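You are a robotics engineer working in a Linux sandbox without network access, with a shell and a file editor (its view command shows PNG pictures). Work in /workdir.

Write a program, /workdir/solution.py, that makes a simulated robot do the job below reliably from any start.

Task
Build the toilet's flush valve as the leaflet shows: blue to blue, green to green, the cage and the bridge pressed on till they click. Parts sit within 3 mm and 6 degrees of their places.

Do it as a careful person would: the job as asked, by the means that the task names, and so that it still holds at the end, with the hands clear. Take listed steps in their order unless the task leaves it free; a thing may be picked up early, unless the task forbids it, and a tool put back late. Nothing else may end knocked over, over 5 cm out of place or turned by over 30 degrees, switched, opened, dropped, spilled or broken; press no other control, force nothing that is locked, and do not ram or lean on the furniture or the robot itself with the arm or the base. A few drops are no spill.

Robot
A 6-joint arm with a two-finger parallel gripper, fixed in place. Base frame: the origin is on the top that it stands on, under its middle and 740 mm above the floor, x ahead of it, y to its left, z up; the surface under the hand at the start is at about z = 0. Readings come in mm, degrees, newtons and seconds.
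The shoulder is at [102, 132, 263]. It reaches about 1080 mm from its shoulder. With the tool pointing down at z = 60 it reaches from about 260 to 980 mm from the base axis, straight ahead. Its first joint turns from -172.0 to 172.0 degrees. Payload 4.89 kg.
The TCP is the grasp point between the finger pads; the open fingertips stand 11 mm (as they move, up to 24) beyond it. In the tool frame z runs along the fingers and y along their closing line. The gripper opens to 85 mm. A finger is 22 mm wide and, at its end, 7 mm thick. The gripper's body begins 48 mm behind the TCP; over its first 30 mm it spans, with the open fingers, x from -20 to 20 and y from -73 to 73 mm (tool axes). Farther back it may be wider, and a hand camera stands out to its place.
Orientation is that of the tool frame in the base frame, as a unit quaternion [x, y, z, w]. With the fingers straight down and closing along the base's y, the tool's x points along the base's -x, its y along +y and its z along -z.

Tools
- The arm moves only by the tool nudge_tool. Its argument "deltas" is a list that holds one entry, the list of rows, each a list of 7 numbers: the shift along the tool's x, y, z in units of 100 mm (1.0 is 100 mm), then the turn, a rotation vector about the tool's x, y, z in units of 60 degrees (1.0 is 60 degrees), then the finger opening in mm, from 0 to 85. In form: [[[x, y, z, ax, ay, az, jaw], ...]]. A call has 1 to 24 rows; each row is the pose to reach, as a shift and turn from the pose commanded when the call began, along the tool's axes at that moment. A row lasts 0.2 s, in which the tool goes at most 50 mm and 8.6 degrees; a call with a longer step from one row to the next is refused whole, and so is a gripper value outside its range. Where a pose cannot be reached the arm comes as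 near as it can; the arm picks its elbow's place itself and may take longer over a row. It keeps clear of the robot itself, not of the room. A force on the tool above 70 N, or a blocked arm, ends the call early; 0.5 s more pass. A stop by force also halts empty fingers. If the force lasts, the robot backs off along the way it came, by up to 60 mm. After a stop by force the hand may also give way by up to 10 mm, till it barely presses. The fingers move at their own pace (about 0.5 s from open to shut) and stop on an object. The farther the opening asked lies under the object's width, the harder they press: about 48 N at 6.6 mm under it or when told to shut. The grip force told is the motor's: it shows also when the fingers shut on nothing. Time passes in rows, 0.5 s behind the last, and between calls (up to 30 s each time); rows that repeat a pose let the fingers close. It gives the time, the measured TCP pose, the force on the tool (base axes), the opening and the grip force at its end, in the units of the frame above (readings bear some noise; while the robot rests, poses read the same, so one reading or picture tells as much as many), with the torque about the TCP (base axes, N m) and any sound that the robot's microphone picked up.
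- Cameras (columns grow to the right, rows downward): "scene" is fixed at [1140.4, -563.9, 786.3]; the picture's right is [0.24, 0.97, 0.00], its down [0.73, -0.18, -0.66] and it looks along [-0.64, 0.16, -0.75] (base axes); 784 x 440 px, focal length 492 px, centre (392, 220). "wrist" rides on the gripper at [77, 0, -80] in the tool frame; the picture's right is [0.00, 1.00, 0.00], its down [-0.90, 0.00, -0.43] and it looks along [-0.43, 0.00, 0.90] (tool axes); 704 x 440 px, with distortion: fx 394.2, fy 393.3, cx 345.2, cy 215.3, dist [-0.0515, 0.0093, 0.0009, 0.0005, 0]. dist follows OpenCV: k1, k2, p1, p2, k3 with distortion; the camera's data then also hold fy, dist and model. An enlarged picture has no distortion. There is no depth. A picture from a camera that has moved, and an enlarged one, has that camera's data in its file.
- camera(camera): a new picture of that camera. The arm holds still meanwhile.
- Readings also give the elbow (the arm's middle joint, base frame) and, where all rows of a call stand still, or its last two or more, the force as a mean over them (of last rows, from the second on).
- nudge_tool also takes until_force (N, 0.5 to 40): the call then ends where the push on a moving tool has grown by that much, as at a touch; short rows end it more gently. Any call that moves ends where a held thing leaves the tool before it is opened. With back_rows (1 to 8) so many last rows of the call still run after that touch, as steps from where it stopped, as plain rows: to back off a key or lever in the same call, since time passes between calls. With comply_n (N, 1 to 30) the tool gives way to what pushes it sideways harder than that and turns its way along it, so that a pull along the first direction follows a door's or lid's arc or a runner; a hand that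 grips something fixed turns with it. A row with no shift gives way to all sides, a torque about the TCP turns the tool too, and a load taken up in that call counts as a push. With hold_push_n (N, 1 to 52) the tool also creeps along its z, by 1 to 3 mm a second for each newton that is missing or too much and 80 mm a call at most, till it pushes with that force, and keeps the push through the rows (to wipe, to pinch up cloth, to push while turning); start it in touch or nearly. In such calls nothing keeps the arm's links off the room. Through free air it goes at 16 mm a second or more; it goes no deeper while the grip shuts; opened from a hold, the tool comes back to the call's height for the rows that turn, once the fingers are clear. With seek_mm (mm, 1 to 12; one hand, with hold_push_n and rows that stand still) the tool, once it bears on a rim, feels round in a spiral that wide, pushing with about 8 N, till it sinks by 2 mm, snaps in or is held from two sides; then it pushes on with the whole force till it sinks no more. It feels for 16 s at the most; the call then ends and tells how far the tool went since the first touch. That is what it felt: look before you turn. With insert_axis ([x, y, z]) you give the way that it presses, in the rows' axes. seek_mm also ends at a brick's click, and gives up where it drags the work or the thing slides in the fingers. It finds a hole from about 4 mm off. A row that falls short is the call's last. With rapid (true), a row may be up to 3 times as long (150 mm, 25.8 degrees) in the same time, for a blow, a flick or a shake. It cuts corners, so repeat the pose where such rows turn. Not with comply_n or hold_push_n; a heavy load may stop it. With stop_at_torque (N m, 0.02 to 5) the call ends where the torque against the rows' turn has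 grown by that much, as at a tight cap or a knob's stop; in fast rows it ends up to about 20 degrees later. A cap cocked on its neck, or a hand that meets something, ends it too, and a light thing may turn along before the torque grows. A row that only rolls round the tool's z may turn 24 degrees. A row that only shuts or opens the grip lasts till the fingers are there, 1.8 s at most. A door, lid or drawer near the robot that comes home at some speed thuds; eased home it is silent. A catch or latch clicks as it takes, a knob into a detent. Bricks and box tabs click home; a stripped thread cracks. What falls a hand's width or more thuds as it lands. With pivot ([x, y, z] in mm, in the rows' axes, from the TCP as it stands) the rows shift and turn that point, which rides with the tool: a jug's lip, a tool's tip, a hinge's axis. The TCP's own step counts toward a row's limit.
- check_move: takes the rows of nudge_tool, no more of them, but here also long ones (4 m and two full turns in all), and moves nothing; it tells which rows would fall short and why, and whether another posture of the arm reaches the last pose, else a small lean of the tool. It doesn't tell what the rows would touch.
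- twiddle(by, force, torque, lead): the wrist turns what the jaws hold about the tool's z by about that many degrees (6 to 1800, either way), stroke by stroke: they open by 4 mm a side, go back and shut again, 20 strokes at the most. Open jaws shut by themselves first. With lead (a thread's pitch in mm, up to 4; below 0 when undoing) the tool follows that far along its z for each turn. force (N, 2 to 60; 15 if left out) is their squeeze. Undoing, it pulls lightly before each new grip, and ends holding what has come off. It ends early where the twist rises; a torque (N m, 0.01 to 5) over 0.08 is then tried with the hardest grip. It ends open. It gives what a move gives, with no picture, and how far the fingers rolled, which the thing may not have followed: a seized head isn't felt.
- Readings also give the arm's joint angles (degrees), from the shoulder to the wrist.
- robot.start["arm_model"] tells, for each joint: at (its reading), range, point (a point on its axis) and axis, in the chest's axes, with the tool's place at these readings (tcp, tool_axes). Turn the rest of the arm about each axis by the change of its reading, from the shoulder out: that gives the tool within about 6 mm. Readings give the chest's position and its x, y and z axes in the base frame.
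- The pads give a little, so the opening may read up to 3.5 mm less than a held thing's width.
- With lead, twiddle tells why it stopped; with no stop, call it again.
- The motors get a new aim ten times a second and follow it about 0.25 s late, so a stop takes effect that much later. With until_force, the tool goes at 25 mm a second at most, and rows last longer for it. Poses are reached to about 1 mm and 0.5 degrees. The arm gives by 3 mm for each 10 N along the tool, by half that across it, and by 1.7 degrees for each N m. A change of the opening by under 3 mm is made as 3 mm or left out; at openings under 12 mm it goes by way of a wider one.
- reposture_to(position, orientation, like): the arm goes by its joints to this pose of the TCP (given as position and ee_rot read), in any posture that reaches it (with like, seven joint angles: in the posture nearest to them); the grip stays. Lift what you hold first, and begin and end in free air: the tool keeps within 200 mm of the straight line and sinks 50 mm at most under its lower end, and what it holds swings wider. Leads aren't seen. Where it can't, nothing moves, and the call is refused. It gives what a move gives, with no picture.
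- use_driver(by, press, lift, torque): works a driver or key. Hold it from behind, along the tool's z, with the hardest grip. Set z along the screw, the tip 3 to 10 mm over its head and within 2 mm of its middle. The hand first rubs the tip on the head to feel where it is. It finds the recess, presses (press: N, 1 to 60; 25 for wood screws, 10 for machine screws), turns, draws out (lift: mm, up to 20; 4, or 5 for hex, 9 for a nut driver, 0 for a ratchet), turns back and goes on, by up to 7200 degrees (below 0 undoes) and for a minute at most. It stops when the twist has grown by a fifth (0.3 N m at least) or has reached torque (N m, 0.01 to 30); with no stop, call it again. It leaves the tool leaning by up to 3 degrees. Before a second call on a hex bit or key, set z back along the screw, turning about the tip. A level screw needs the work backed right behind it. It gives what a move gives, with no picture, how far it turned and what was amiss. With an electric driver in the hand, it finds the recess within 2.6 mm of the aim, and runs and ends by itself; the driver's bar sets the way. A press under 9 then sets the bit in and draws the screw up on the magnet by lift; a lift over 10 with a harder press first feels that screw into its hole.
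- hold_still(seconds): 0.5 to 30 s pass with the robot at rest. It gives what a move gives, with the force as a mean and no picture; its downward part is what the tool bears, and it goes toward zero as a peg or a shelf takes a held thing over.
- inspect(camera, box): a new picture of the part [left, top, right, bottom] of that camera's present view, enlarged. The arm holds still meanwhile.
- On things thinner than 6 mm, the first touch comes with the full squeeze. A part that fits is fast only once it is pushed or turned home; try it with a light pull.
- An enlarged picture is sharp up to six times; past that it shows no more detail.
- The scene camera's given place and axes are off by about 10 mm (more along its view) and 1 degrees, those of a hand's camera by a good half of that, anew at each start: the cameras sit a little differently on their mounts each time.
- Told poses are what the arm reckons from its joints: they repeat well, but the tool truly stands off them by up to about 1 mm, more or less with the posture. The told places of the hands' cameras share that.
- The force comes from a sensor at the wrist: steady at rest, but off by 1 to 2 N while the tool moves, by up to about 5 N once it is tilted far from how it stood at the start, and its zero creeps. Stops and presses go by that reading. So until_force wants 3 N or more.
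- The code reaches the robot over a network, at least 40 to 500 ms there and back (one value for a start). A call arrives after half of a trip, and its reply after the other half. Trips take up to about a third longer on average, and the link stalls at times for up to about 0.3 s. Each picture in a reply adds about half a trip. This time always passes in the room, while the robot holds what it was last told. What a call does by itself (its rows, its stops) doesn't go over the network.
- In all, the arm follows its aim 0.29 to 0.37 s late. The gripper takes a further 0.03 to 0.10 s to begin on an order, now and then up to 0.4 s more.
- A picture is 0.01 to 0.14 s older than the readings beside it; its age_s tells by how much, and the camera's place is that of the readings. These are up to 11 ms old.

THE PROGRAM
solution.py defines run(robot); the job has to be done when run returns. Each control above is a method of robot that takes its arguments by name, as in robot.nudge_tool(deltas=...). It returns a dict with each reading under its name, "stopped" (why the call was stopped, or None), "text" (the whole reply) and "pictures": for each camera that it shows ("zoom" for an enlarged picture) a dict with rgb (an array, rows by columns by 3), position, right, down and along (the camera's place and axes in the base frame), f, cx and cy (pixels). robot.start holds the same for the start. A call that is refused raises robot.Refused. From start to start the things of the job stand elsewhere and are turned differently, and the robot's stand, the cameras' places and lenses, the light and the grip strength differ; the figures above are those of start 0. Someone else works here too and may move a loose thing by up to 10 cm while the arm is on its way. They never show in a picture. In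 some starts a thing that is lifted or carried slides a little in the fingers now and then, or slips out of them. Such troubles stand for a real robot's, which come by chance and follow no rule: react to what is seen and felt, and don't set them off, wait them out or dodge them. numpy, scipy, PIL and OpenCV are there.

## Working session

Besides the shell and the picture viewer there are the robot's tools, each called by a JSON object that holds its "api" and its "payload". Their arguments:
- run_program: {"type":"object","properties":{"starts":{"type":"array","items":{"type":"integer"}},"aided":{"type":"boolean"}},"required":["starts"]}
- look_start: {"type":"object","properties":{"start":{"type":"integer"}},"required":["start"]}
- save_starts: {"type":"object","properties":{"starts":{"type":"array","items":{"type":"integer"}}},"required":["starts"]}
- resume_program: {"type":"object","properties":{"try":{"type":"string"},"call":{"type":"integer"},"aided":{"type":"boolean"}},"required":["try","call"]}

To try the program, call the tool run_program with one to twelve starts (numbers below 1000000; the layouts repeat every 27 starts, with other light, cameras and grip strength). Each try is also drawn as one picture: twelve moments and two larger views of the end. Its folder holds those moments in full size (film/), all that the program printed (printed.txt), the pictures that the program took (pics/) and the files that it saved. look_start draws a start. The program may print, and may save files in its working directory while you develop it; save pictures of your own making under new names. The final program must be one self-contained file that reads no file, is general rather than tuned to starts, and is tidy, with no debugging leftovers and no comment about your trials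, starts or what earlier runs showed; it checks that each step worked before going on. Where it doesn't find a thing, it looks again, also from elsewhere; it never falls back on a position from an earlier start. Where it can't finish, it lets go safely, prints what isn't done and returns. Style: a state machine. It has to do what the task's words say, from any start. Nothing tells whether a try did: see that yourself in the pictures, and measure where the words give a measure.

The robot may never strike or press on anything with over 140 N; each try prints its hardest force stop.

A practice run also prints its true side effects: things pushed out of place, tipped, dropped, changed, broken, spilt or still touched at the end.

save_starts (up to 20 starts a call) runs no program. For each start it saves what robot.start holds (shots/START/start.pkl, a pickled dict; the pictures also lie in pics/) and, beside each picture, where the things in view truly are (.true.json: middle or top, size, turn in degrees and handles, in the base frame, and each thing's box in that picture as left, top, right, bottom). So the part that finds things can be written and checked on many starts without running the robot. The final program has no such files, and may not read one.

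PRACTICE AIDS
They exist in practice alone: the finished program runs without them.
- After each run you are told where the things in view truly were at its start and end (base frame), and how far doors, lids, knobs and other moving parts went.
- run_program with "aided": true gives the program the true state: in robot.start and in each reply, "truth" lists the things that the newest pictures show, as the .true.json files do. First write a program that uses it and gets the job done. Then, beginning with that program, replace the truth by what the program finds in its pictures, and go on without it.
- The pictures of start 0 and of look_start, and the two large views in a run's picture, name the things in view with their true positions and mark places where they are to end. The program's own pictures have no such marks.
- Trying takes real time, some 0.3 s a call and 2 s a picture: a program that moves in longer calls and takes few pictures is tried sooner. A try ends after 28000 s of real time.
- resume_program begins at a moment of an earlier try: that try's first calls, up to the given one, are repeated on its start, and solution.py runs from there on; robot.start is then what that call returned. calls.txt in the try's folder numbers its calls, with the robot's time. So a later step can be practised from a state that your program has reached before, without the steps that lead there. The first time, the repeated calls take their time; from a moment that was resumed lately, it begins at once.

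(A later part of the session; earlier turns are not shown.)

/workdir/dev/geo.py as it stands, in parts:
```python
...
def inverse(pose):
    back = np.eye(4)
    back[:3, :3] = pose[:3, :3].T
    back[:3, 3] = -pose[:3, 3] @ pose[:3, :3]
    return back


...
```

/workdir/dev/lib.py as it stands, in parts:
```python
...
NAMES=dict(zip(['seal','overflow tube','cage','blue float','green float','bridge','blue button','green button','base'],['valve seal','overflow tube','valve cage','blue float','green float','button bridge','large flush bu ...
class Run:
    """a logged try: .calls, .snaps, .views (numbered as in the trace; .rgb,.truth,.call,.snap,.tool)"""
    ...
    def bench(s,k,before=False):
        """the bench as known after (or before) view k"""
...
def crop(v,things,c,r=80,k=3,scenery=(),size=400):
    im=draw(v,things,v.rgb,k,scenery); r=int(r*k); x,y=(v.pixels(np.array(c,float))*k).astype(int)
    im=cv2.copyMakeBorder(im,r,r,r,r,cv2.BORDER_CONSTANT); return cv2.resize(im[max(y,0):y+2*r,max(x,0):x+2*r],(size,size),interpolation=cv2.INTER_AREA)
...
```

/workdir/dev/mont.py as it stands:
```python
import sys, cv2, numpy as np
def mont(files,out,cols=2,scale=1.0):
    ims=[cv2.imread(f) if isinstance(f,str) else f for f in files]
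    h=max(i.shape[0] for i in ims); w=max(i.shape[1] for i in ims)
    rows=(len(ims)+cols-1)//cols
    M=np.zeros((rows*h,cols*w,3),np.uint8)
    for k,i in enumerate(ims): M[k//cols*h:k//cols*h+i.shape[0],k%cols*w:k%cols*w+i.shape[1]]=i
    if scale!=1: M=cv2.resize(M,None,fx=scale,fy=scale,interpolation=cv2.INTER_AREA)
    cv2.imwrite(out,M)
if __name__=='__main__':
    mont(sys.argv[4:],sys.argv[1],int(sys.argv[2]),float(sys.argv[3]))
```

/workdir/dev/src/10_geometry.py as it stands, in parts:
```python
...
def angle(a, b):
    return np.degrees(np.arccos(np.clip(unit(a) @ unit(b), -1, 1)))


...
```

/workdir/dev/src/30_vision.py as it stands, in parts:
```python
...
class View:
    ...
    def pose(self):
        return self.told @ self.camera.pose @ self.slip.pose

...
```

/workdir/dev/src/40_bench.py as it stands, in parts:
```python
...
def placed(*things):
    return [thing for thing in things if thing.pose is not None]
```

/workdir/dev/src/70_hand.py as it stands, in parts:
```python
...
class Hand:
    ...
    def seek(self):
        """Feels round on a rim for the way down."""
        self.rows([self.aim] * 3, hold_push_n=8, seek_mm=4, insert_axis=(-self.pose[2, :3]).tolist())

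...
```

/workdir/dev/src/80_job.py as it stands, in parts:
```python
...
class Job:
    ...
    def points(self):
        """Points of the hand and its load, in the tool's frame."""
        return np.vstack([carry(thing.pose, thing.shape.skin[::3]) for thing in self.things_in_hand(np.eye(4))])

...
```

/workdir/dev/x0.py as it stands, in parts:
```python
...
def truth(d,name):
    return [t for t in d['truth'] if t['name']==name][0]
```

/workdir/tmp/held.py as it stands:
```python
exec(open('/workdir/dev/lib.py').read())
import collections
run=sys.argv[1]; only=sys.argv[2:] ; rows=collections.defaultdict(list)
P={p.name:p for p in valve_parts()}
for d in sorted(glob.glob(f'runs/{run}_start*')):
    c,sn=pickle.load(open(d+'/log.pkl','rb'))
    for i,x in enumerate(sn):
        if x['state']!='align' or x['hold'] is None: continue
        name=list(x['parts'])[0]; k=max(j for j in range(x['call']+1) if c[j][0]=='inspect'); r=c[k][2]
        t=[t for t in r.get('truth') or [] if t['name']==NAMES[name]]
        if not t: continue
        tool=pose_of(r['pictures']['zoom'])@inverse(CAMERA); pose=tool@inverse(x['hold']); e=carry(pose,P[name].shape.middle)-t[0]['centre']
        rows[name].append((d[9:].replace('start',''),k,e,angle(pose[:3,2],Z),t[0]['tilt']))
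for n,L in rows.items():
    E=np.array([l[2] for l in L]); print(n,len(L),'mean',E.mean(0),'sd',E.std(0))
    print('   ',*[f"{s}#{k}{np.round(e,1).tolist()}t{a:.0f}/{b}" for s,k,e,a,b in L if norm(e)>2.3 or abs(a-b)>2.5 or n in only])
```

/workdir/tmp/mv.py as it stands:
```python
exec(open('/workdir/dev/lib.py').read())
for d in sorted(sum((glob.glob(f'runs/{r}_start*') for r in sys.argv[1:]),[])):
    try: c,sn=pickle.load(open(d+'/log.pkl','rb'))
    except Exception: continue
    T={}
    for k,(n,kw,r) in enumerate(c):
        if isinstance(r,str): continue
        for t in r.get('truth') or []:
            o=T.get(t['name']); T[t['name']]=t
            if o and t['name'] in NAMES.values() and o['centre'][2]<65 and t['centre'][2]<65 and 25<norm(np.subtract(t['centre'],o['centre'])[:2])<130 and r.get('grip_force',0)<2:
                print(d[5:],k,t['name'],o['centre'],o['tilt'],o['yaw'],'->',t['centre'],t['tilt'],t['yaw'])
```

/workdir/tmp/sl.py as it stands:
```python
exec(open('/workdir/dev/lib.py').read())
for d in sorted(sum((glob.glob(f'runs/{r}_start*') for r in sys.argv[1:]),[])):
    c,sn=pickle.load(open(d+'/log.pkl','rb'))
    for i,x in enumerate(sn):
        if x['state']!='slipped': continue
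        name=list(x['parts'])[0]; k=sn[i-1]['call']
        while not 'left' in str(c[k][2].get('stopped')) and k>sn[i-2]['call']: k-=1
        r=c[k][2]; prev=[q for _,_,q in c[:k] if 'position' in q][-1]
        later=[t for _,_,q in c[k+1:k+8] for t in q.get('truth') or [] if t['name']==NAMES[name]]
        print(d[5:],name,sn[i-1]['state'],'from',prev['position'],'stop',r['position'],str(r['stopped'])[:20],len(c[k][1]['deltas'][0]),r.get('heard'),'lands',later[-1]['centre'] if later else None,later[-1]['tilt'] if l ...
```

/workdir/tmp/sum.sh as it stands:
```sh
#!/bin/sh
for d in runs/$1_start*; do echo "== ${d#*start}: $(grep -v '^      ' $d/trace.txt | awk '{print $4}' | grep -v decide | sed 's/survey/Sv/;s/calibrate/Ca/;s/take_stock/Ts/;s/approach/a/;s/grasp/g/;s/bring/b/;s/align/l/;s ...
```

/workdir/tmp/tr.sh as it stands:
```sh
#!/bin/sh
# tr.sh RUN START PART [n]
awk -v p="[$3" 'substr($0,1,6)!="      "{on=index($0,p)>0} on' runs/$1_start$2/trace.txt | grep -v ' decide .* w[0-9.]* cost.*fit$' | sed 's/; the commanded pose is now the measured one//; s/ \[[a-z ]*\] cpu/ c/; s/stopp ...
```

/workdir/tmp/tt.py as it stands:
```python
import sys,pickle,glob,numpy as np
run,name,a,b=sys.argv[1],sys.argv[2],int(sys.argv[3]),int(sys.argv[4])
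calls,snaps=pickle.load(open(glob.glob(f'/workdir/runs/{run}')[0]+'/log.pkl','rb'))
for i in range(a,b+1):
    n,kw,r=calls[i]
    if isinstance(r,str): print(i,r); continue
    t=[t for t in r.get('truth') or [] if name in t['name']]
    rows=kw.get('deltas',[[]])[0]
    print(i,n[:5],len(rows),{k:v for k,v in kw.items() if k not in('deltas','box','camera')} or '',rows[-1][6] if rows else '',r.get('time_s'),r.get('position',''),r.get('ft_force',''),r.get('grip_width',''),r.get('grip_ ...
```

{"api": "run_program", "payload": {"starts": [297,298,299,300,301,302,303,304,305,306,307,308], "aided": true}}

```text
start 297: the program ran to its end; ended at 412 s after 139 calls; force stops 0; side effects: none; picture: runs/026_start297/film.png
truly, at the start (base frame, mm): flush valve base middle [568.0, -444.0, 63.0], turned 63.0 degrees; valve seal middle [708.0, -674.0, 9.0], turned 161.0 degrees; overflow tube middle [774.0, -631.0, 42.0], turned -66.0 degrees; blue float middle [431.0, -305.0, 18.0], turned -111.0 degrees; green float middle [375.0, -379.0, 18.0], turned 108.0 degrees; large flush button middle [277.0, -287.0, 22.0], turned -95.0 degrees; small flush button middle [293.0, -363.0, 22.0], turned 70.0 degrees; valve cage middle [601.0, -651.0, 47.0], turned 135.0 degrees; button bridge middle [321.0, -143.0, 29.0], turned -44.0 degrees; valve top tray middle [346.0, -311.0, 11.0], turned 135.0 degrees
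truly, at the end (base frame, mm): flush valve base middle [568.0, -444.0, 63.0], turned 63.0 degrees; valve seal middle [568.0, -443.0, 35.0], turned 174.0 degrees; overflow tube middle [568.0, -444.0, 64.0], turned 19.0 degrees; blue float middle [542.0, -496.0, 54.0], turned -146.0 degrees; green float middle [594.0, -391.0, 80.0], turned -169.0 degrees; large flush button middle [559.0, -462.0, 134.0], turned -68.0 degrees; small flush button middle [577.0, -426.0, 134.0], turned 88.0 degrees; valve cage middle [568.0, -444.0, 61.0], turned 139.0 degrees; button bridge middle [568.0, -444.0, 122.0], turned 63.0 degrees; valve body tray middle [679.0, -643.0, 9.0], turned 135.0 degrees; valve top tray middle [346.0, -311.0, 11.0], turned 135.0 degrees; flush valve leaflet middle [392.0, -715.0, 133.0], turned 133.0 degrees
The valve is built.

start 298: the program ran to its end; ended at 471 s after 157 calls; force stops 0; side effects: none; picture: runs/026_start298/film.png
truly, at the start (base frame, mm): flush valve base middle [145.0, -541.0, 63.0], turned -91.0 degrees; valve seal middle [171.0, -359.0, 9.0], turned -90.0 degrees; overflow tube middle [222.0, -256.0, 42.0], turned -151.0 degrees; blue float middle [150.0, -825.0, 18.0], turned -90.0 degrees; green float middle [201.0, -737.0, 18.0], turned -133.0 degrees; large flush button middle [220.0, -845.0, 26.0], turned -90.0 degrees; small flush button middle [297.0, -834.0, 22.0], turned -8.0 degrees; valve cage middle [296.0, -333.0, 33.0], turned 37.0 degrees; button bridge middle [296.0, -697.0, 31.0], turned -100.0 degrees; flush valve leaflet middle [477.0, -485.0, 133.0], turned -90.0 degrees; valve body tray middle [221.0, -313.0, 9.0], turned -90.0 degrees; thread tape reel middle [362.0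, 7.0, 23.0], turned -90.0 degrees
truly, at the end (base frame, mm): flush valve base middle [145.0, -541.0, 63.0], turned -91.0 degrees; valve seal middle [146.0, -541.0, 35.0], turned 122.0 degrees; overflow tube middle [146.0, -541.0, 64.0], turned -163.0 degrees; blue float middle [147.0, -483.0, 54.0], turned -4.0 degrees; green float middle [145.0, -599.0, 80.0], turned 172.0 degrees; large flush button middle [146.0, -521.0, 134.0], turned -102.0 degrees; small flush button middle [145.0, -561.0, 134.0], turned -35.0 degrees; valve cage middle [145.0, -541.0, 61.0], turned -12.0 degrees; button bridge middle [145.0, -541.0, 122.0], turned -90.0 degrees; valve top tray middle [225.0, -785.0, 11.0], turned -90.0 degrees; valve body tray middle [222.0, -315.0, 9.0], turned -89.0 degrees; flush valve leaflet middle [477.0, -485.0, 133.0], turned -90.0 degrees
The valve is built.

start 299: the program ran to its end; ended at 585 s after 164 calls; force stops 0; side effects: none; picture: runs/026_start299/film.png
truly, at the start (base frame, mm): flush valve base middle [258.0, -501.0, 63.0], turned -132.0 degrees; valve seal middle [262.0, -236.0, 9.0], turned -107.0 degrees; overflow tube middle [366.0, -201.0, 43.0], turned -107.0 degrees; blue float middle [332.0, -706.0, 18.0], turned -98.0 degrees; green float middle [269.0, -706.0, 18.0], turned -45.0 degrees; large flush button middle [261.0, -793.0, 22.0], turned -55.0 degrees; small flush button middle [381.0, -677.0, 22.0], turned 3.0 degrees; valve cage middle [330.0, -271.0, 33.0], turned 123.0 degrees; button bridge middle [450.0, -827.0, 32.0], turned 84.0 degrees
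truly, at the end (base frame, mm): flush valve base middle [267.0, -484.0, 63.0], turned -130.0 degrees; valve seal middle [268.0, -485.0, 35.0], turned -34.0 degrees; overflow tube middle [268.0, -484.0, 64.0], turned -110.0 degrees; blue float middle [305.0, -440.0, 54.0], turned -119.0 degrees; green float middle [230.0, -528.0, 80.0], turned -29.0 degrees; large flush button middle [261.0, -793.0, 22.0], turned -55.0 degrees; small flush button middle [381.0, -677.0, 22.0], turned 3.0 degrees; valve cage middle [267.0, -484.0, 61.0], turned -53.0 degrees; button bridge middle [105.0, -427.0, 18.0], turned -90.0 degrees; valve body tray middle [286.0, -225.0, 9.0], turned -107.0 degrees
Not done: the bridge is not fitted; the blue button is not fitted; the green button is not fitted

start 300: the program ran to its end; ended at 424 s after 142 calls; force stops 0; side effects: none; picture: runs/026_start300/film.png
truly, at the start (base frame, mm): flush valve base middle [265.0, -543.0, 63.0], turned -75.0 degrees; valve seal middle [271.0, -305.0, 9.0], turned -15.0 degrees; overflow tube middle [354.0, -271.0, 42.0], turned 15.0 degrees; blue float middle [313.0, -757.0, 18.0], turned 28.0 degrees; green float middle [250.0, -745.0, 18.0], turned -90.0 degrees; large flush button middle [368.0, -845.0, 22.0], turned 5.0 degrees; small flush button middle [381.0, -773.0, 22.0], turned -58.0 degrees; valve cage middle [373.0, -334.0, 47.0], turned -81.0 degrees; button bridge middle [261.0, -934.0, 18.0], turned -8.0 degrees
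truly, at the end (base frame, mm): flush valve base middle [265.0, -544.0, 63.0], turned -75.0 degrees; valve seal middle [266.0, -544.0, 35.0], turned -78.0 degrees; overflow tube middle [265.0, -543.0, 64.0], turned 15.0 degrees; blue float middle [251.0, -488.0, 54.0], turned 43.0 degrees; green float middle [281.0, -600.0, 80.0], turned -112.0 degrees; large flush button middle [260.0, -524.0, 134.0], turned -12.0 degrees; small flush button middle [271.0, -563.0, 134.0], turned -29.0 degrees; valve cage middle [265.0, -544.0, 61.0], turned -92.0 degrees; button bridge middle [265.0, -544.0, 122.0], turned -75.0 degrees; valve top tray middle [325.0, -785.0, 11.0], turned -90.0 degrees; flush valve leaflet middle [570.0, -550.0, 133.0], turned -90.0 degrees; valve body tray middle [306.0, -293.0, 9.0], turned -81.0 degrees
The valve is built.

start 301: the program ran to its end; ended at 545 s after 178 calls; force stops 0; side effects: none; picture: runs/026_start301/film.png
truly, at the start (base frame, mm): flush valve base middle [532.0, -438.0, 63.0], turned -122.0 degrees; valve seal middle [736.0, -682.0, 9.0], turned 54.0 degrees; overflow tube middle [760.0, -612.0, 42.0], turned -41.0 degrees; blue float middle [371.0, -230.0, 18.0], turned 135.0 degrees; green float middle [407.0, -317.0, 18.0], turned 72.0 degrees; large flush button middle [245.0, -321.0, 22.0], turned 60.0 degrees; small flush button middle [341.0, -339.0, 22.0], turned -110.0 degrees; valve cage middle [640.0, -614.0, 33.0], turned 8.0 degrees; button bridge middle [323.0, -432.0, 31.0], turned -42.0 degrees; valve top tray middle [347.0, -311.0, 11.0], turned 135.0 degrees; flush valve leaflet middle [340.0, -650.0, 133.0], turned 135.0 degrees; tap grease tub middle [7.0,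 -191.0, 20.0], turned 115.0 degrees
truly, at the end (base frame, mm): flush valve base middle [532.0, -438.0, 63.0], turned -122.0 degrees; valve seal middle [532.0, -438.0, 35.0], turned 88.0 degrees; overflow tube middle [532.0, -438.0, 64.0], turned -55.0 degrees; blue float middle [562.0, -389.0, 54.0], turned 98.0 degrees; green float middle [501.0, -488.0, 80.0], turned 86.0 degrees; large flush button middle [542.0, -421.0, 134.0], turned 94.0 degrees; small flush button middle [521.0, -455.0, 134.0], turned -95.0 degrees; valve cage middle [532.0, -438.0, 61.0], turned -112.0 degrees; button bridge middle [532.0, -438.0, 122.0], turned -122.0 degrees; flush valve leaflet middle [340.0, -650.0, 133.0], turned 135.0 degrees; valve top tray middle [347.0, -311.0, 11.0], turned 135.0 degrees; valve body tray middle [679.0, -643.0, 9.0], turned 135.0 degrees
The valve is built.

start 302: the program ran to its end; ended at 217 s after 67 calls; force stops 0; side effects: none; picture: runs/026_start302/film.png
truly, at the start (base frame, mm): flush valve base middle [330.0, -560.0, 63.0], turned 15.0 degrees; valve seal middle [269.0, -382.0, 9.0], turned -86.0 degrees; overflow tube middle [282.0, -298.0, 42.0], turned 158.0 degrees; blue float middle [248.0, -832.0, 18.0], turned -88.0 degrees; green float middle [246.0, -752.0, 18.0], turned -88.0 degrees; large flush button middle [303.0, -754.0, 22.0], turned -91.0 degrees; small flush button middle [340.0, -724.0, 22.0], turned -88.0 degrees; valve cage middle [373.0, -334.0, 33.0], turned 15.0 degrees; button bridge middle [405.0, -870.0, 31.0], turned -104.0 degrees
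truly, at the end (base frame, mm): flush valve base middle [330.0, -560.0, 63.0], turned 15.0 degrees; valve seal middle [336.0, -555.0, 38.0], turned 68.0 degrees; overflow tube middle [284.0, -301.0, 42.0], turned 159.0 degrees; blue float middle [248.0, -832.0, 18.0], turned -88.0 degrees; green float middle [246.0, -752.0, 18.0], turned -88.0 degrees; large flush button middle [303.0, -754.0, 22.0], turned -91.0 degrees; small flush button middle [340.0, -724.0, 22.0], turned -88.0 degrees; valve cage middle [375.0, -333.0, 33.0], turned 73.0 degrees; button bridge middle [405.0, -870.0, 31.0], turned -104.0 degrees; flush valve leaflet middle [570.0, -550.0, 133.0], turned -90.0 degrees; valve body tray middle [315.0, -333.0, 9.0], turned -86.0 degrees; valve top tray middle [322.0, -790.0, 11.0], turned -89.0 degrees
Not done: the seal is not fitted; the overflow tube is not fitted; the cage is not fitted; the blue float is not fitted; the green float is not fitted; the bridge is not fitted; the blue button is not fitted; the green button is not fitted

start 303: the program ran to its end; ended at 516 s after 156 calls; force stops 0; side effects: none; picture: runs/026_start303/film.png
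truly, at the start (base frame, mm): flush valve base middle [261.0, -555.0, 63.0], turned -94.0 degrees; valve seal middle [246.0, -328.0, 9.0], turned 137.0 degrees; overflow tube middle [398.0, -360.0, 42.0], turned 39.0 degrees; blue float middle [250.0, -825.0, 18.0], turned -90.0 degrees; green float middle [250.0, -745.0, 18.0], turned -90.0 degrees; large flush button middle [355.0, -839.0, 22.0], turned -18.0 degrees; small flush button middle [325.0, -738.0, 22.0], turned -150.0 degrees; valve cage middle [252.0, -247.0, 33.0], turned 24.0 degrees; button bridge middle [320.0, -943.0, 19.0], turned 3.0 degrees
truly, at the end (base frame, mm): flush valve base middle [261.0, -555.0, 63.0], turned -94.0 degrees; valve seal middle [261.0, -555.0, 35.0], turned 131.0 degrees; overflow tube middle [261.0, -555.0, 64.0], turned 17.0 degrees; blue float middle [264.0, -498.0, 54.0], turned -108.0 degrees; green float middle [257.0, -612.0, 80.0], turned -151.0 degrees; large flush button middle [262.0, -535.0, 134.0], turned -33.0 degrees; small flush button middle [259.0, -575.0, 134.0], turned -110.0 degrees; valve cage middle [261.0, -555.0, 61.0], turned -8.0 degrees; button bridge middle [261.0, -555.0, 122.0], turned -94.0 degrees; valve top tray middle [325.0, -785.0, 11.0], turned -90.0 degrees; flush valve leaflet middle [584.0, -561.0, 133.0], turned -90.0 degrees; valve body tray middle [325.0, -315.0, 9.0], turned -90.0 degrees
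The valve is built.

start 304: the program ran to its end; ended at 655 s after 223 calls; force stops 0; side effects: none; picture: runs/026_start304/film.png
truly, at the start (base frame, mm): flush valve base middle [279.0, -524.0, 63.0], turned 4.0 degrees; valve seal middle [253.0, -373.0, 9.0], turned -86.0 degrees; overflow tube middle [314.0, -258.0, 42.0], turned -57.0 degrees; blue float middle [257.0, -800.0, 18.0], turned 127.0 degrees; green float middle [321.0, -741.0, 18.0], turned -20.0 degrees; large flush button middle [315.0, -837.0, 26.0], turned -91.0 degrees; small flush button middle [390.0, -790.0, 22.0], turned -172.0 degrees; valve cage middle [364.0, -370.0, 47.0], turned -86.0 degrees; button bridge middle [492.0, -822.0, 27.0], turned -160.0 degrees; valve body tray middle [300.0, -325.0, 9.0], turned -86.0 degrees; flush valve leaflet middle [572.0, -535.0, 133.0], turned -90.0 degrees; thread tape reel middle [462.0, 7.0, 23.0], turned -90.0 degrees; thread tape reel middle [460.0, 10.0, 8.0], turned -90.0 degrees
truly, at the end (base frame, mm): flush valve base middle [280.0, -525.0, 63.0], turned 4.0 degrees; valve seal middle [280.0, -525.0, 35.0], turned -131.0 degrees; overflow tube middle [280.0, -525.0, 64.0], turned -33.0 degrees; blue float middle [222.0, -529.0, 54.0], turned 112.0 degrees; green float middle [338.0, -521.0, 80.0], turned -72.0 degrees; large flush button middle [260.0, -526.0, 134.0], turned -96.0 degrees; small flush button middle [300.0, -523.0, 134.0], turned -170.0 degrees; valve cage middle [280.0, -525.0, 61.0], turned -94.0 degrees; button bridge middle [280.0, -525.0, 122.0], turned 4.0 degrees; flush valve leaflet middle [572.0, -535.0, 133.0], turned -90.0 degrees; valve body tray middle [298.0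, -324.0, 9.0], turned -85.0 degrees; valve top tray middle [321.0, -778.0, 11.0], turned -91.0 degrees
The valve is built.

start 305: the program ran to its end; ended at 460 s after 138 calls; force stops 0; side effects: none; picture: runs/026_start305/film.png
truly, at the start (base frame, mm): flush valve base middle [699.0, 87.0, 63.0], turned -175.0 degrees; valve seal middle [931.0, 86.0, 9.0], turned -175.0 degrees; overflow tube middle [974.0, -10.0, 42.0], turned -166.0 degrees; blue float middle [425.0, 100.0, 18.0], turned -180.0 degrees; green float middle [505.0, 100.0, 18.0], turned -180.0 degrees; large flush button middle [530.0, 47.0, 22.0], turned 97.0 degrees; small flush button middle [500.0, 7.0, 22.0], turned 7.0 degrees; valve cage middle [885.0, -35.0, 47.0], turned 180.0 degrees; button bridge middle [530.0, -73.0, 31.0], turned 3.0 degrees; pillowcase middle [362.0, -571.0, 140.0], its own corners [[136.0, -716.0, 141.0], [558.0, -713.0, 140.0], [578.0, -440.0, 140.0], [155.0, -444.0, 140.0]], 100% lying open; ironing board middle [400.0, -570.0, -301.0], turned 0.0 degrees; flush valve leaflet middle [697.0, -236.0, 133.0], turned -180.0 degrees; tap grease tub middle [140.0, -130.0, 20.0], turned 160.0 degrees
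truly, at the end (base frame, mm): flush valve base middle [699.0, 87.0, 63.0], turned -175.0 degrees; valve seal middle [699.0, 86.0, 35.0], turned 177.0 degrees; overflow tube middle [699.0, 87.0, 64.0], turned -160.0 degrees; blue float middle [756.0, 92.0, 54.0], turned 175.0 degrees; green float middle [641.0, 83.0, 80.0], turned 108.0 degrees; large flush button middle [718.0, 88.0, 134.0], turned 97.0 degrees; small flush button middle [679.0, 85.0, 134.0], turned 6.0 degrees; valve cage middle [699.0, 87.0, 61.0], turned -172.0 degrees; button bridge middle [699.0, 87.0, 122.0], turned -175.0 degrees; valve top tray middle [465.0, 25.0, 11.0], turned -180.0 degrees; flush valve leaflet middle [697.0, -236.0, 133.0], turned -180.0 degrees; valve body tray middle [935.0, 25.0, 9.0], turned -180.0 degrees
The valve is built.

start 306: the program ran to its end; ended at 446 s after 143 calls; force stops 0; side effects: none; picture: runs/026_start306/film.png
truly, at the start (base frame, mm): flush valve base middle [335.0, -546.0, 63.0], turned 147.0 degrees; valve seal middle [256.0, -306.0, 9.0], turned -61.0 degrees; overflow tube middle [350.0, -267.0, 42.0], turned -142.0 degrees; blue float middle [361.0, -782.0, 18.0], turned -179.0 degrees; green float middle [389.0, -855.0, 18.0], turned 138.0 degrees; large flush button middle [247.0, -749.0, 22.0], turned -15.0 degrees; small flush button middle [271.0, -802.0, 22.0], turned -108.0 degrees; valve cage middle [363.0, -368.0, 33.0], turned -38.0 degrees; button bridge middle [319.0, -698.0, 22.0], turned 0.0 degrees; valve body tray middle [325.0, -315.0, 9.0], turned -90.0 degrees; flush valve leaflet middle [578.0, -436.0, 133.0], turned -91.0 degrees; thread tape reel middle [462.0, 7.0, 23.0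], turned -90.0 degrees; thread tape reel middle [460.0, 10.0, 8.0], turned -90.0 degrees
truly, at the end (base frame, mm): flush valve base middle [335.0, -546.0, 63.0], turned 147.0 degrees; valve seal middle [335.0, -546.0, 35.0], turned -21.0 degrees; overflow tube middle [335.0, -546.0, 64.0], turned -167.0 degrees; blue float middle [384.0, -577.0, 54.0], turned 128.0 degrees; green float middle [285.0, -515.0, 80.0], turned 37.0 degrees; large flush button middle [351.0, -557.0, 134.0], turned -1.0 degrees; small flush button middle [318.0, -535.0, 134.0], turned -104.0 degrees; valve cage middle [335.0, -546.0, 61.0], turned -136.0 degrees; button bridge middle [335.0, -546.0, 122.0], turned 147.0 degrees; flush valve leaflet middle [578.0, -436.0, 133.0], turned -91.0 degrees; valve body tray middle [325.0, -315.0, 9.0], turned -90.0 degrees; valve top tray middle [325.0, -785.0, 11.0], turned -90.0 degrees
The valve is built.

start 307: the program ran to its end; ended at 435 s after 143 calls; force stops 0; side effects: none; picture: runs/026_start307/film.png
truly, at the start (base frame, mm): flush valve base middle [228.0, -453.0, 63.0], turned 14.0 degrees; valve seal middle [213.0, -220.0, 9.0], turned -8.0 degrees; overflow tube middle [333.0, -195.0, 43.0], turned -101.0 degrees; blue float middle [200.0, -725.0, 18.0], turned -90.0 degrees; green float middle [202.0, -668.0, 18.0], turned 14.0 degrees; large flush button middle [326.0, -654.0, 22.0], turned -96.0 degrees; small flush button middle [341.0, -698.0, 22.0], turned 22.0 degrees; valve cage middle [316.0, -267.0, 33.0], turned 84.0 degrees; button bridge middle [405.0, -773.0, 32.0], turned 155.0 degrees
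truly, at the end (base frame, mm): flush valve base middle [228.0, -453.0, 63.0], turned 14.0 degrees; valve seal middle [229.0, -453.0, 35.0], turned -7.0 degrees; overflow tube middle [229.0, -452.0, 64.0], turned -145.0 degrees; blue float middle [172.0, -466.0, 54.0], turned -130.0 degrees; green float middle [285.0, -439.0, 80.0], turned 25.0 degrees; large flush button middle [209.0, -457.0, 134.0], turned -108.0 degrees; small flush button middle [248.0, -447.0, 134.0], turned -37.0 degrees; valve cage middle [228.0, -453.0, 61.0], turned -115.0 degrees; button bridge middle [228.0, -453.0, 122.0], turned 14.0 degrees; flush valve leaflet middle [527.0, -358.0, 133.0], turned -90.0 degrees; valve body tray middle [256.0, -226.0, 9.0], turned -101.0 degrees; valve top tray middle [275.0, -685.0, 11.0], turned -90.0 degrees
The valve is built.

start 308: the program ran to its end; ended at 492 s after 152 calls; force stops 0; side effects: none; picture: runs/026_start308/film.png
truly, at the start (base frame, mm): flush valve base middle [268.0, -539.0, 63.0], turned 15.0 degrees; valve seal middle [219.0, -270.0, 9.0], turned -35.0 degrees; overflow tube middle [311.0, -273.0, 43.0], turned -106.0 degrees; blue float middle [288.0, -717.0, 18.0], turned -83.0 degrees; green float middle [197.0, -717.0, 18.0], turned 170.0 degrees; large flush button middle [334.0, -813.0, 22.0], turned -71.0 degrees; small flush button middle [339.0, -767.0, 22.0], turned 51.0 degrees; valve cage middle [285.0, -381.0, 33.0], turned -27.0 degrees; button bridge middle [287.0, -938.0, 24.0], turned 165.0 degrees; valve body tray middle [231.0, -297.0, 9.0], turned -106.0 degrees; flush valve leaflet middle [532.0, -519.0, 133.0], turned -91.0 degrees; thread tape reel middle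 [412.0, 7.0, 23.0], turned -90.0 degrees; thread tape reel middle [410.0, 10.0, 8.0], turned -90.0 degrees
truly, at the end (base frame, mm): flush valve base middle [268.0, -539.0, 63.0], turned 15.0 degrees; valve seal middle [268.0, -539.0, 35.0], turned -19.0 degrees; overflow tube middle [268.0, -539.0, 64.0], turned -125.0 degrees; blue float middle [211.0, -554.0, 54.0], turned -49.0 degrees; green float middle [324.0, -525.0, 80.0], turned -144.0 degrees; large flush button middle [248.0, -544.0, 134.0], turned -72.0 degrees; small flush button middle [287.0, -534.0, 134.0], turned 98.0 degrees; valve cage middle [268.0, -539.0, 61.0], turned -99.0 degrees; button bridge middle [268.0, -539.0, 122.0], turned 15.0 degrees; flush valve leaflet middle [532.0, -519.0, 133.0], turned -91.0 degrees; valve top tray middle [275.0, -785.0, 11.0], turned -90.0 degrees; valve body tray middle [231.0, -298.0, 9.0], turned -106.0 degrees
The valve is built.
```

```bash
cd /workdir && sh tmp/sum.sh 026 | cut -c1-260; python3 tmp/sl.py 026 | cut -c1-160; python3 tmp/mv.py 026 | cut -c1-160; sh tmp/tr.sh 026 302 "seal" 100 | tail -n +4 | cut -c1-125 | head -60
```

```text
== 297: Sv Ca Ts + + + + + + + + finish 
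== 298: Sv Ca Ts a g slipped S + + a g b l l i stuck l i r p c | + + + + a g b l i stuck l i stuck r c | finish 
== 299: Sv Ca Ts + + + + + a g b l i stuck l i stuck l l i stuck l i stuck b l i r a g b l i stuck l i stuck l i stuck l give_up put_back finish 
== 300: Sv Ca Ts + + a + + + + + + finish 
== 301: Sv Ca Ts a g b l i r a g b l l i r c p c | + a g b l i r + + + + + a g b l i r c p c | finish 
== 302: Sv Ca Ts a g b slipped c c p c S a g b l slipped c c p c c p c give_up finish 
      #44 stopped in row 6: the held thing left the tool; the commanded pose is now the measured one | thud F[-1.0, 0.0,
== 303: Sv Ca Ts + + + + + a g b l i r + a g b l i stuck l i r c | + finish 
== 304: Sv Ca Ts a g recover a shove recover shove recover shove a g b slipped c c p c S a g slipped c c p c S + + + + + a g b l i r + a g b l i stuck l i stuck r c | a g b l i stuck l i r c | finish 
      #36 stopped in row 10: the held thing left the tool; the commanded pose is now the measured on | thud F[0.0, 0.0, 
== 305: Sv Ca Ts + + + + + + + + finish 
== 306: Sv Ca Ts + + + + + + + + finish 
== 307: Sv Ca Ts + + + + + + + + finish 
== 308: Sv Ca Ts + + + + + + + a g b l i r c p c | finish 
026_start298 seal grasp from [160.1, -346.2, 34.3] stop [159.6, -345.9, 135.1] stopped in row 13: t 13 None lands [174.0, -352.0, 13.0] 10
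026_start302 seal bring from [280.4, -394.1, 134.5] stop [342.3, -572.0, 175.6] stopped in row 11: t 11 None lands [311.0, -593.0, 26.0] 29
026_start302 seal align from [321.3, -545.0, 174.5] stop [321.4, -545.0, 159.0] stopped in row 6: th 21 thud lands [336.0, -555.0, 38.0] 14
026_start304 seal bring from [242.7, -387.5, 134.5] stop [273.0, -538.8, 176.0] stopped in row 10: t 10 thud lands [326.0, -488.0, 16.0] 0
026_start304 seal grasp from [332.0, -472.2, 39.7] stop [332.2, -472.5, 92.5] stopped in row 7: th 12 None lands [325.0, -487.0, 16.0] 0
026_start300 47 valve cage [373.0, -334.0, 47.0] 0 -81.0 -> [310.0, -293.0, 47.0] 0 -82.0
  31.9 #12 v5 decide c3 at [340.7, -309.5, 261.1] w85.1 cost62 lean0 open27.2 
  66.3 #14 v6 approach c1 at [258.5, -394.3, 128.6] w27.1 cost60 lean0 open27.2 
      track seal share0.93 [-0.3, 0.0, -0.1] mark0.80
  83.0 #19 v6 grasp c0 at [280.4, -394.1, 134.5] w13.2
  83.0 #19 v6 decide c0 at [280.4, -394.1, 134.5] w13.2 cost60 lean0 open27.2 
  85.8 #20 v6 bring c0 at [342.3, -572.0, 175.6] w8.9 cost14 lean0 open21.2 fit
      #20 row 11: the held thing left the tool; the commanded pose is now the measured on | None F[-0.2, -0.1, -0.6]
  87.2 #21 v6 slipped c0 at [342.2, -571.8, 175.3] w20.8
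  89.8 #23 v7 check c1 at [346.8, -536.1, 174.3] w20.8
      track base share0.80 [-0.4, -0.3, -0.0] mark0.72 fresh
      off none
  95.3 #25 v8 check c2 at [352.8, -577.0, 172.9] w20.8
      track base share0.85 [0.0, 0.4, -0.0] mark0.66 fresh
      track cage share1.00 [1.5, 1.1, 1.0] mark0.60
      off none
 107.6 #29 v8 press c0 at [330.2, -560.3, 100.0] w31.7
      #28 row 6: the force on the tool changed by as much as was asked; the commanded pos | None F[-0.8, 0.6, 2.8]
 107.6 #29 v8 decide c0 at [330.2, -560.3, 100.0] w31.7 cost13 lean0 openNone 
 114.5 #32 v9 check c1 at [346.1, -536.0, 173.0] w31.7
      track base share0.84 [0.1, -0.2, -0.0] mark0.69 fresh
      off none
 114.5 #32 v9 decide c0 at [346.1, -536.0, 173.0] w31.7 cost13 lean0 openNone 
 119.5 #34 v10 search c1 at [324.8, -548.2, 322.4] w31.7
 119.5 #34 v10 decide c2 at [324.8, -548.2, 322.4] w31.7 cost68 lean13 open27.2 
 125.0 #36 v11 approach c5 at [302.2, -611.4, 132.9] w27.7 cost79 lean28 open27.2 
      track seal share0.94 [-0.3, -1.1, 5.9] mark0.80
 149.2 #41 v11 grasp c0 at [312.7, -590.6, 149.5] w12.5
 149.2 #41 v11 decide c0 at [312.7, -590.6, 149.5] w12.5 cost79 lean28 open27.2 
 154.2 #42 v11 bring c0 at [321.3, -545.0, 174.5] w11.9 cost19 lean0 open21.2 fit
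 156.8 #44 v12 align c1 at [321.4, -545.0, 159.0] w7.6 cost16 lean0 open21.2 fit
      held [0.1, 0.0, 0.1] [0.0, -0.0, -0.0] share0.71 mark0.69
      track base share0.81 [-0.0, -0.0, -0.0] mark0.72 fresh
      #44 row 6: the held thing left the tool | thud F[-1.0, 0.0, 0.1]
 159.5 #46 v12 slipped c0 at [321.3, -544.8, 170.2] w20.8
 164.5 #48 v13 check c1 at [310.9, -537.5, 174.0] w20.8
      track base share0.86 [0.5, -0.4, 0.0] mark0.64 fresh
      off none
 170.7 #50 v14 check c2 at [313.0, -583.6, 173.4] w20.8
      track base share0.79 [-0.3, 0.9, -0.0] mark0.68 fresh
      track overflow tube share1.00 [1.5, -3.9, 0.3] mark0.72
      off [0.3, -0.1, 10.0] tilt3.5 r0.41 base0.62
 182.9 #54 v14 press c0 at [329.6, -559.3, 103.5] w31.7
      #53 row 5: the force on the tool changed by as much as was asked; the commanded pos | None F[-0.9, -0.1, 1.8]
 182.9 #54 v14 decide c0 at [329.6, -559.3, 103.5] w31.7 cost12 lean0 openNone 
 190.1 #57 v15 check c1 at [306.0, -541.7, 173.5] w31.7
      track base share0.83 [0.2, -0.5, 0.0] mark0.65 fresh
      off none
 195.6 #59 v16 check c1 at [313.3, -583.7, 173.2] w31.7
      track base share0.83 [-0.0, 0.3, -0.0] mark0.68 fresh
      off [0.2, -0.1, 9.8] tilt3.6 r0.40 base0.62
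 206.5 #63 v16 press c0 at [329.8, -559.4, 103.9] w31.7
      #62 row 5: the force on the tool changed by as much as was asked; the commanded pos | None F[-0.9, -1.1, 2.2]
 206.5 #63 v16 decide c0 at [329.8, -559.4, 103.9] w31.7 cost13 lean0 openNone 
 213.8 #66 v17 check c1 at [307.0, -542.3, 174.1] w31.7
      track base share0.83 [0.2, -0.5, 0.0] mark0.65 fresh
      off none
 216.7 #67 v17 give_up c0 at [307.4, -542.5, 254.7] w31.7
 216.7 #67 v17 finish c0 at [307.4, -542.5, 254.7] w31.7
```

```bash
cd /workdir && sh tmp/tr.sh 026 299 "bridge" 100 | grep -v " decide " | cut -c1-112 | head -52; python3 tmp/tt.py 026_start299 "button bridge" 98 112 | cut -c1-20,45-175 | sed 's/stopped in row//' 
```

```text
 326.9 #98 v28 tick_off c0 at [220.2, -549.1, 197.6] w45.1
 345.9 #101 v29 approach c3 at [450.7, -824.9, 125.1] w60.1 cost31 lean8 open60 
      track bridge share1.00 [0.7, -0.2, -0.5] mark0.72
 360.6 #104 v29 grasp c0 at [451.4, -824.6, 129.3] w38.1
 370.8 #106 v29 bring c0 at [256.2, -503.0, 172.0] w38.1 cost20 lean8 open46 fit
 370.8 #107 v30 align c2 at [256.4, -502.9, 172.2] w38.1 cost12 lean10 open46 fit
      held [0.0, -0.4, -22.7] [-0.4, -1.6, 0.1] share1.00 mark0.74
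      track base share0.25 [-2.3, 3.4, 0.0] mark0.45 fresh
 375.4 #108 v30 insert c0 at [255.7, -496.9, 173.6] w38.1
      #108 row 8: the force on the tool changed by as much as was asked; the commanded pos | None F[0.3, -1.0, 0
 377.1 #109 v30 stuck c0 at [255.6, -496.4, 186.9] w38.1
 377.1 #110 v31 align c2 at [256.0, -496.2, 187.0] w38.1 cost12 lean10 open46 fit
      held [0.1, -0.1, 0.1] [0.2, -0.3, 0.0] share0.97 mark0.73
 381.8 #111 v31 insert c0 at [254.8, -498.9, 173.9] w38.1
      #111 row 8: the force on the tool changed by as much as was asked; the commanded pos | None F[0.8, 0.0, 1.
 403.5 #114 v31 stuck c0 at [252.6, -496.9, 186.6] w38.1
      #113 row 5: the force on the tool changed by as much as was asked; the commanded pos | None F[0.9, 0.7, 1.
 411.2 #117 v32 align c2 at [252.8, -505.9, 177.4] w38.1 cost23 lean24 open46 fit
      held [7.1, 0.6, 1.2] [1.1, -14.3, -0.2] share0.80 mark0.74
      track base share0.23 [0.2, -3.2, -0.0] mark0.48 fresh
 411.2 #118 v33 align c2 at [253.0, -505.4, 177.6] w38.1 cost23 lean24 open46 fit
      held [-0.0, 0.0, 0.0] [0.1, -0.1, -0.0] share0.80 mark0.76
 415.7 #119 v33 insert c0 at [252.8, -506.3, 171.4] w38.1
      #119 row 7: the force on the tool changed by as much as was asked; the commanded pos | None F[0.9, -0.7, 2
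 417.4 #120 v33 stuck c0 at [252.8, -505.9, 185.5] w38.1
 417.4 #121 v34 align c1 at [253.1, -505.1, 185.4] w38.1 cost23 lean24 open46 fit
      held [0.0, 0.0, 0.0] [-0.0, -0.1, 0.0] share0.81 mark0.76
 421.9 #122 v34 insert c0 at [252.9, -506.1, 171.4] w38.1
      #122 row 8: the force on the tool changed by as much as was asked; the commanded pos | None F[1.1, -1.0, 1
 443.4 #125 v34 stuck c0 at [256.8, -507.8, 185.4] w38.1
      #124 row 4: the force on the tool changed by as much as was asked; the commanded pos | None F[1.9, 0.9, 2.
 447.6 #126 v34 bring c0 at [105.6, -434.1, 191.0] w38.1 cost62 lean24 open46 
 447.6 #127 v35 align c1 at [105.9, -434.2, 191.0] w38.1 cost19 lean37 open46 
      held [5.6, -0.3, -2.0] [-0.2, -12.1, 0.2] share0.75 mark0.73
 460.5 #130 v35 insert c0 at [105.8, -439.5, 46.8] w38.1
      #130 row 13: the force on the tool changed by as much as was asked; the commanded po | None F[2.1, -1.4, 2
 464.8 #132 v35 release c0 at [106.0, -439.0, 129.7] w46.4
 478.4 #135 v36 approach c4 at [105.0, -427.5, 124.1] w60.5 cost33 lean0 open60 
      track bridge share1.00 [0.8, -0.6, 1.4] mark0.76 fresh
 496.0 #139 v36 grasp c0 at [105.3, -428.0, 136.9] w38.1
 513.6 #143 v36 bring c0 at [256.5, -500.0, 177.3] w38.1 cost14 lean0 open46 fit
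 513.6 #144 v37 align c1 at [256.9, -499.7, 177.1] w38.1 cost6 lean0 open46 fit
      held [0.3, 0.1, -0.3] [-0.1, 0.3, -0.1] share1.00 mark0.64
 518.2 #145 v37 insert c0 at [256.8, -500.0, 158.5] w38.1
      #145 row 9: the force on the tool changed by as much as was asked; the commanded pos | None F[0.5, -1.2, 1
 519.9 #146 v37 stuck c0 at [256.7, -499.8, 171.8] w38.1
 519.9 #147 v38 align c1 at [257.0, -499.2, 171.7] w38.1 cost6 lean0 open46 fit
      held [0.1, 0.1, -0.2] [-0.1, 0.1, -0.1] share0.98 mark0.66
 524.1 #148 v38 insert c0 at [256.2, -499.4, 158.4] w38.1
      #148 row 8: the force on the tool changed by as much as was asked; the commanded pos | None F[-1.0, -2.4, 
 545.1 #151 v38 stuck c0 at [252.5, -504.7, 172.5] w38.1
      #150 row 4: the force on the tool changed by as much as was asked; the commanded pos | None F[1.2, 0.0, 1.
98 inspe 0   None   .0] y84.0 t0
99 nudge 21  60.0 346] [0.2, 0.5, 0.3] 60.1 0.1   | [450.0, -827.0, 32.0] y84.0 t0
100 nudge 21  60.0 3.8] [0.5, 0.5, 0.1] 60.1 0.1   | [450.0, -827.0, 32.0] y84.0 t0
101 inspe 0   None  2.0] y84.0 t0
102 nudge 21 {'until451.2, -825.0, 38.0] [0.6, 0.8, 0.4] 60.1 0.1   | [450.0, -827.0, 32.0] y84.0 t0
103 nudge 3  31.0 35] [0.3, 0.6, 0.1] 38.1 38.5   | [451.0, -827.0, 32.0] y84.0 t0
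104 nudge 12  31.0 3.3] [0.3, 0.8, -1.3] 38.1 39.0   | [451.0, -826.0, 100.0] y83.0 t0
105 nudge 21  31.0 3.8] [1.0, -0.3, -0.8] 38.1 38.3   | [334.0, -692.0, 142.0] y-34.0 t10
106 nudge 18  31.0 3.0] [-4.1, -8.3, 3.3] 38.1 38.4   | [256.0, -503.0, 142.0] y-132.0 t2
107 inspe 0   None  42.0] y-132.0 t2
108 nudge 16 {'until[255.7, -496.9, 173.6] [0.3, -1.0, 0.5] 38.1 38.8  8: the force on the tool   | [257.0, -496.0, 144.0] y-130.0 t0
109 nudge 3  31.0 379] [0.6, -0.2, -0.8] 38.1 38.9   | [257.0, -495.0, 157.0] y-130.0 t0
110 inspe 0   None  57.0] y-130.0 t0
111 nudge 16 {'until[254.8, -498.9, 173.9] [0.8, 0.0, 1.8] 38.1 39.6  8: the force on the tool   | [256.0, -498.0, 144.0] y-130.0 t0
112 nudge 3 {'hold_p 'insert_axis': [-0.17318930051437892, -0.010407554224757684, 0.9848335641124336]} 31.0 399.5 [251.1, -497.8, 170.2] [-2.1, -1.0, 7
```

```bash
cd /workdir
sh tmp/tr.sh 026 304 "seal" 22 | tail -n +4 | cut -c1-118; python3 tmp/tt.py 026_start304 "valve seal" 14 18 | sed 's/stopped in row//' | cut -c1-170; sh tmp/tr.sh 026 304 "blue button" 30 | grep -A9 " bring" | cut -c1-112 | head -14; python3 tmp/held.py 026 | grep -A1 button | cut -c1-330
```

```text
  27.9 #11 v5 decide c3 at [331.9, -352.0, 252.9] w85.1 cost65 lean0 open21.2 
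  50.8 #13 v6 approach c2 at [244.0, -387.2, 128.6] w21.6 cost65 lean4 open27.2 
      track seal share0.97 [-0.0, -0.3, -0.1] mark0.81
  74.8 #20 v6 grasp c0 at [241.4, -365.2, 36.8] w26.9
  78.0 #21 v6 recover c0 at [241.3, -364.8, 194.6] w26.9
  78.0 #21 v6 decide c1 at [241.3, -364.8, 194.6] w26.9 cost58 lean4 open27.2 
  80.7 #23 v7 approach c5 at [241.2, -364.6, 129.7] w26.9
      track seal share0.93 [-1.6, 1.9, -2.9] mark0.85
  80.7 #23 v7 decide c1 at [241.2, -364.6, 129.7] w26.9
  91.7 #25 v8 shove c3 at [237.9, -358.0, 195.7] w26.9
      track seal share0.82 [0.1, -0.9, 0.3] mark0.85
  91.7 #25 v8 recover c0 at [237.9, -358.0, 195.7] w26.9
  91.7 #25 v8 decide c1 at [237.9, -358.0, 195.7] w26.9
 100.2 #27 v9 shove c2 at [238.8, -387.4, 195.9] w0.0
      track seal share0.81 [-0.4, 0.5, 0.1] mark0.84
 100.2 #27 v9 recover c0 at [238.8, -387.4, 195.9] w0.0
 100.2 #27 v9 decide c1 at [238.8, -387.4, 195.9] w0.0
 107.5 #29 v10 shove c3 at [237.9, -357.9, 196.3] w0.0
      track seal share0.87 [-0.4, -0.2, 1.8] mark0.85
14 nudge 21  27.2 58.0 [242.6, -378.0, 128.8] [-0.1, 0.1, -0.7] 27.5 0.1   | [253.0, -373.0, 9.0] y-86.0 t0
15 nudge 21  27.2 63.0 [241.5, -367.5, 129.6] [0.3, -1.0, 0.2] 27.5 0.0   | [253.0, -373.0, 9.0] y-86.0 t0
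16 nudge 7  27.2 65.2 [241.6, -364.8, 130.0] [0.3, -0.9, -0.5] 27.5 0.1   | [253.0, -373.0, 9.0] y-86.0 t0
17 nudge 21 {'until_force': 7} 27.2 70.1 [240.7, -364.7, 40.6] [0.8, 0.0, -0.4] 27.5 0.1   | [253.0, -373.0, 9.0] y-86.0 t0
18 nudge 2 {'until_force': 7} 27.2 71.3 [240.8, -364.7, 35.2] [-0.3, -0.1, 0.4] 27.5 0.0   | [253.0, -373.0, 9.0] y-86.0 t0
 590.1 #195 v50 bring c0 at [260.1, -526.0, 207.4] w26.9 cost11 lean0 open34.7 fit
 590.1 #196 v51 align c1 at [260.5, -526.1, 207.0] w26.9 cost12 lean3 open34.7 fit
      held [-0.3, -0.0, -0.8] [-0.0, 3.2, 0.0] share1.00 mark0.56
      track base share0.71 [0.0, 0.1, -0.0] mark0.78 fresh
 595.0 #197 v51 insert c0 at [261.6, -526.0, 171.8] w26.4
      #197 row 17: the force on the tool changed by as much as was asked; the commanded po | None F[-0.3, 0.0, -
 596.8 #198 v51 stuck c0 at [261.5, -526.0, 202.3] w26.4
 596.8 #199 v52 align c1 at [262.1, -525.9, 202.5] w26.4 cost12 lean3 open34.7 fit
      held [0.0, 0.0, 0.0] [-0.1, 0.1, 0.0] share1.00 mark0.57
      track base share0.62 [-0.0, 0.1, -0.0] mark0.77 fresh
blue button 12 mean [ 0.25 -0.06 -0.44] sd [0.61 0.61 1.09]
    298#133[1.1, -0.8, -2.1]t1/0 304#196[-0.2, -0.2, -1.7]t3/0
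green button 12 mean [ 0.27 -0.34 -0.38] sd [0.7  0.84 1.19]
    298#146[1.4, -1.7, -3.2]t2/0 298#149[1.9, -2.3, -2.8]t0/1
```

```bash
cd /workdir && cat > tmp/v3.py <<'E'
# v3.py RUN_startS k1 k2.. : crops round the current part (estimate after the view), or round the TCP when held
exec(open('/workdir/dev/lib.py').read())
ims=[]
for a in sys.argv[1:]:
    if '_' in a: R=Run(a); continue
    k=int(a); v=R.views[k]; b=R.bench(k); p=b.parts[0]; x=v.snap; t=v.truth.get(NAMES[p.name])
    if x['hold'] is not None: p.pose=v.tool@inverse(x['hold'])
    c=p.middle if p.pose is not None else np.array(t['centre'],float)
    print(k,p.name,None if p.pose is None else (p.middle,round(angle(p.pose[:3,2],Z))),t and (t['centre'],t['tilt']))
    ims.append(crop(v,placed(p),c,90,3,size=390))
cv2.imwrite('/workdir/tmp/o.png',np.hstack(ims))
E
python3 tmp/v3.py 026_start304 6 7 51 026_start302 13; python3 tmp/tt.py 026_start304 "valve seal" 19 21 | sed 's/stopped in row//' | cut -c1-170;  python3 tmp/tt.py 026_start304 "large flush button" 195 204 | sed 's/stopped in row//; s/: the force on the tool//' | cut -c1-170
```

```text
6 seal (array([ 253.85, -373.51,    8.71]), 4) ([253.0, -373.0, 9.0], 0)
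7 seal (array([ 252.25, -371.58,    5.86]), 2) ([251.0, -372.0, 9.0], 0)
51 blue button (array([ 259.81, -526.2 ,  176.3 ]), 3) ([260.0, -526.0, 178.0], 0)
13 seal None ([336.0, -555.0, 38.0], 14)
19 nudge 3  8.2 72.8 [241.4, -365.2, 36.8] [-0.3, -0.7, 4.0] 8.0 0.0   | [251.0, -373.0, 9.0] y-86.0 t0
20 nudge 3  27.2 74.8 [241.4, -365.2, 36.8] [-0.4, -0.7, -0.2] 26.9 0.0   | [251.0, -372.0, 9.0] y-86.0 t0
21 nudge 12  27.2 78.0 [241.3, -364.8, 194.6] [-0.1, -0.7, -0.4] 26.9 0.0   | [251.0, -372.0, 9.0] y-86.0 t0
195 nudge 17  21.7 590.1 [260.1, -526.0, 207.4] [0.2, -0.8, -0.1] 26.9 25.2   | [260.0, -526.0, 178.0] y-95.0 t0
196 inspe 0   None       | [260.0, -526.0, 178.0] y-95.0 t0
197 nudge 17 {'until_force': 12} 21.7 595.0 [261.6, -526.0, 171.8] [-0.3, 0.0, -0.4] 26.4 25.6  17  | [260.0, -526.0, 143.0] y-96.0 t0
198 nudge 5  21.7 596.8 [261.5, -526.0, 202.3] [-0.1, -0.2, -0.9] 26.4 25.5   | [260.0, -526.0, 174.0] y-96.0 t0
199 inspe 0   None       | [260.0, -526.0, 174.0] y-96.0 t0
200 nudge 16 {'until_force': 12} 21.7 601.4 [262.8, -525.9, 175.2] [-1.0, -0.4, 2.1] 26.4 25.9  13  | [262.0, -526.0, 147.0] y-96.0 t0
201 nudge 3 {'hold_push_n': 8, 'seek_mm': 4, 'insert_axis': [0.05813647598251962, -0.004255059509817232, 0.998299576594572]} 21.7 605.5 [261.0, -525.6, 164.4] [-0.7, -1.2
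202 nudge 2 {'until_force': 12} 21.7 606.6 [261.0, -525.6, 164.4] [-1.2, -0.3, 3.1] 26.4 25.7   | [260.0, -526.0, 135.0] y-96.0 t0
203 inspe 0   None       | [260.0, -526.0, 135.0] y-96.0 t0
204 nudge 3  34.7 608.4 [261.2, -525.5, 163.4] [-0.4, -0.4, 0.1] 34.7 0.1   | [260.0, -526.0, 134.0] y-96.0 t0
```

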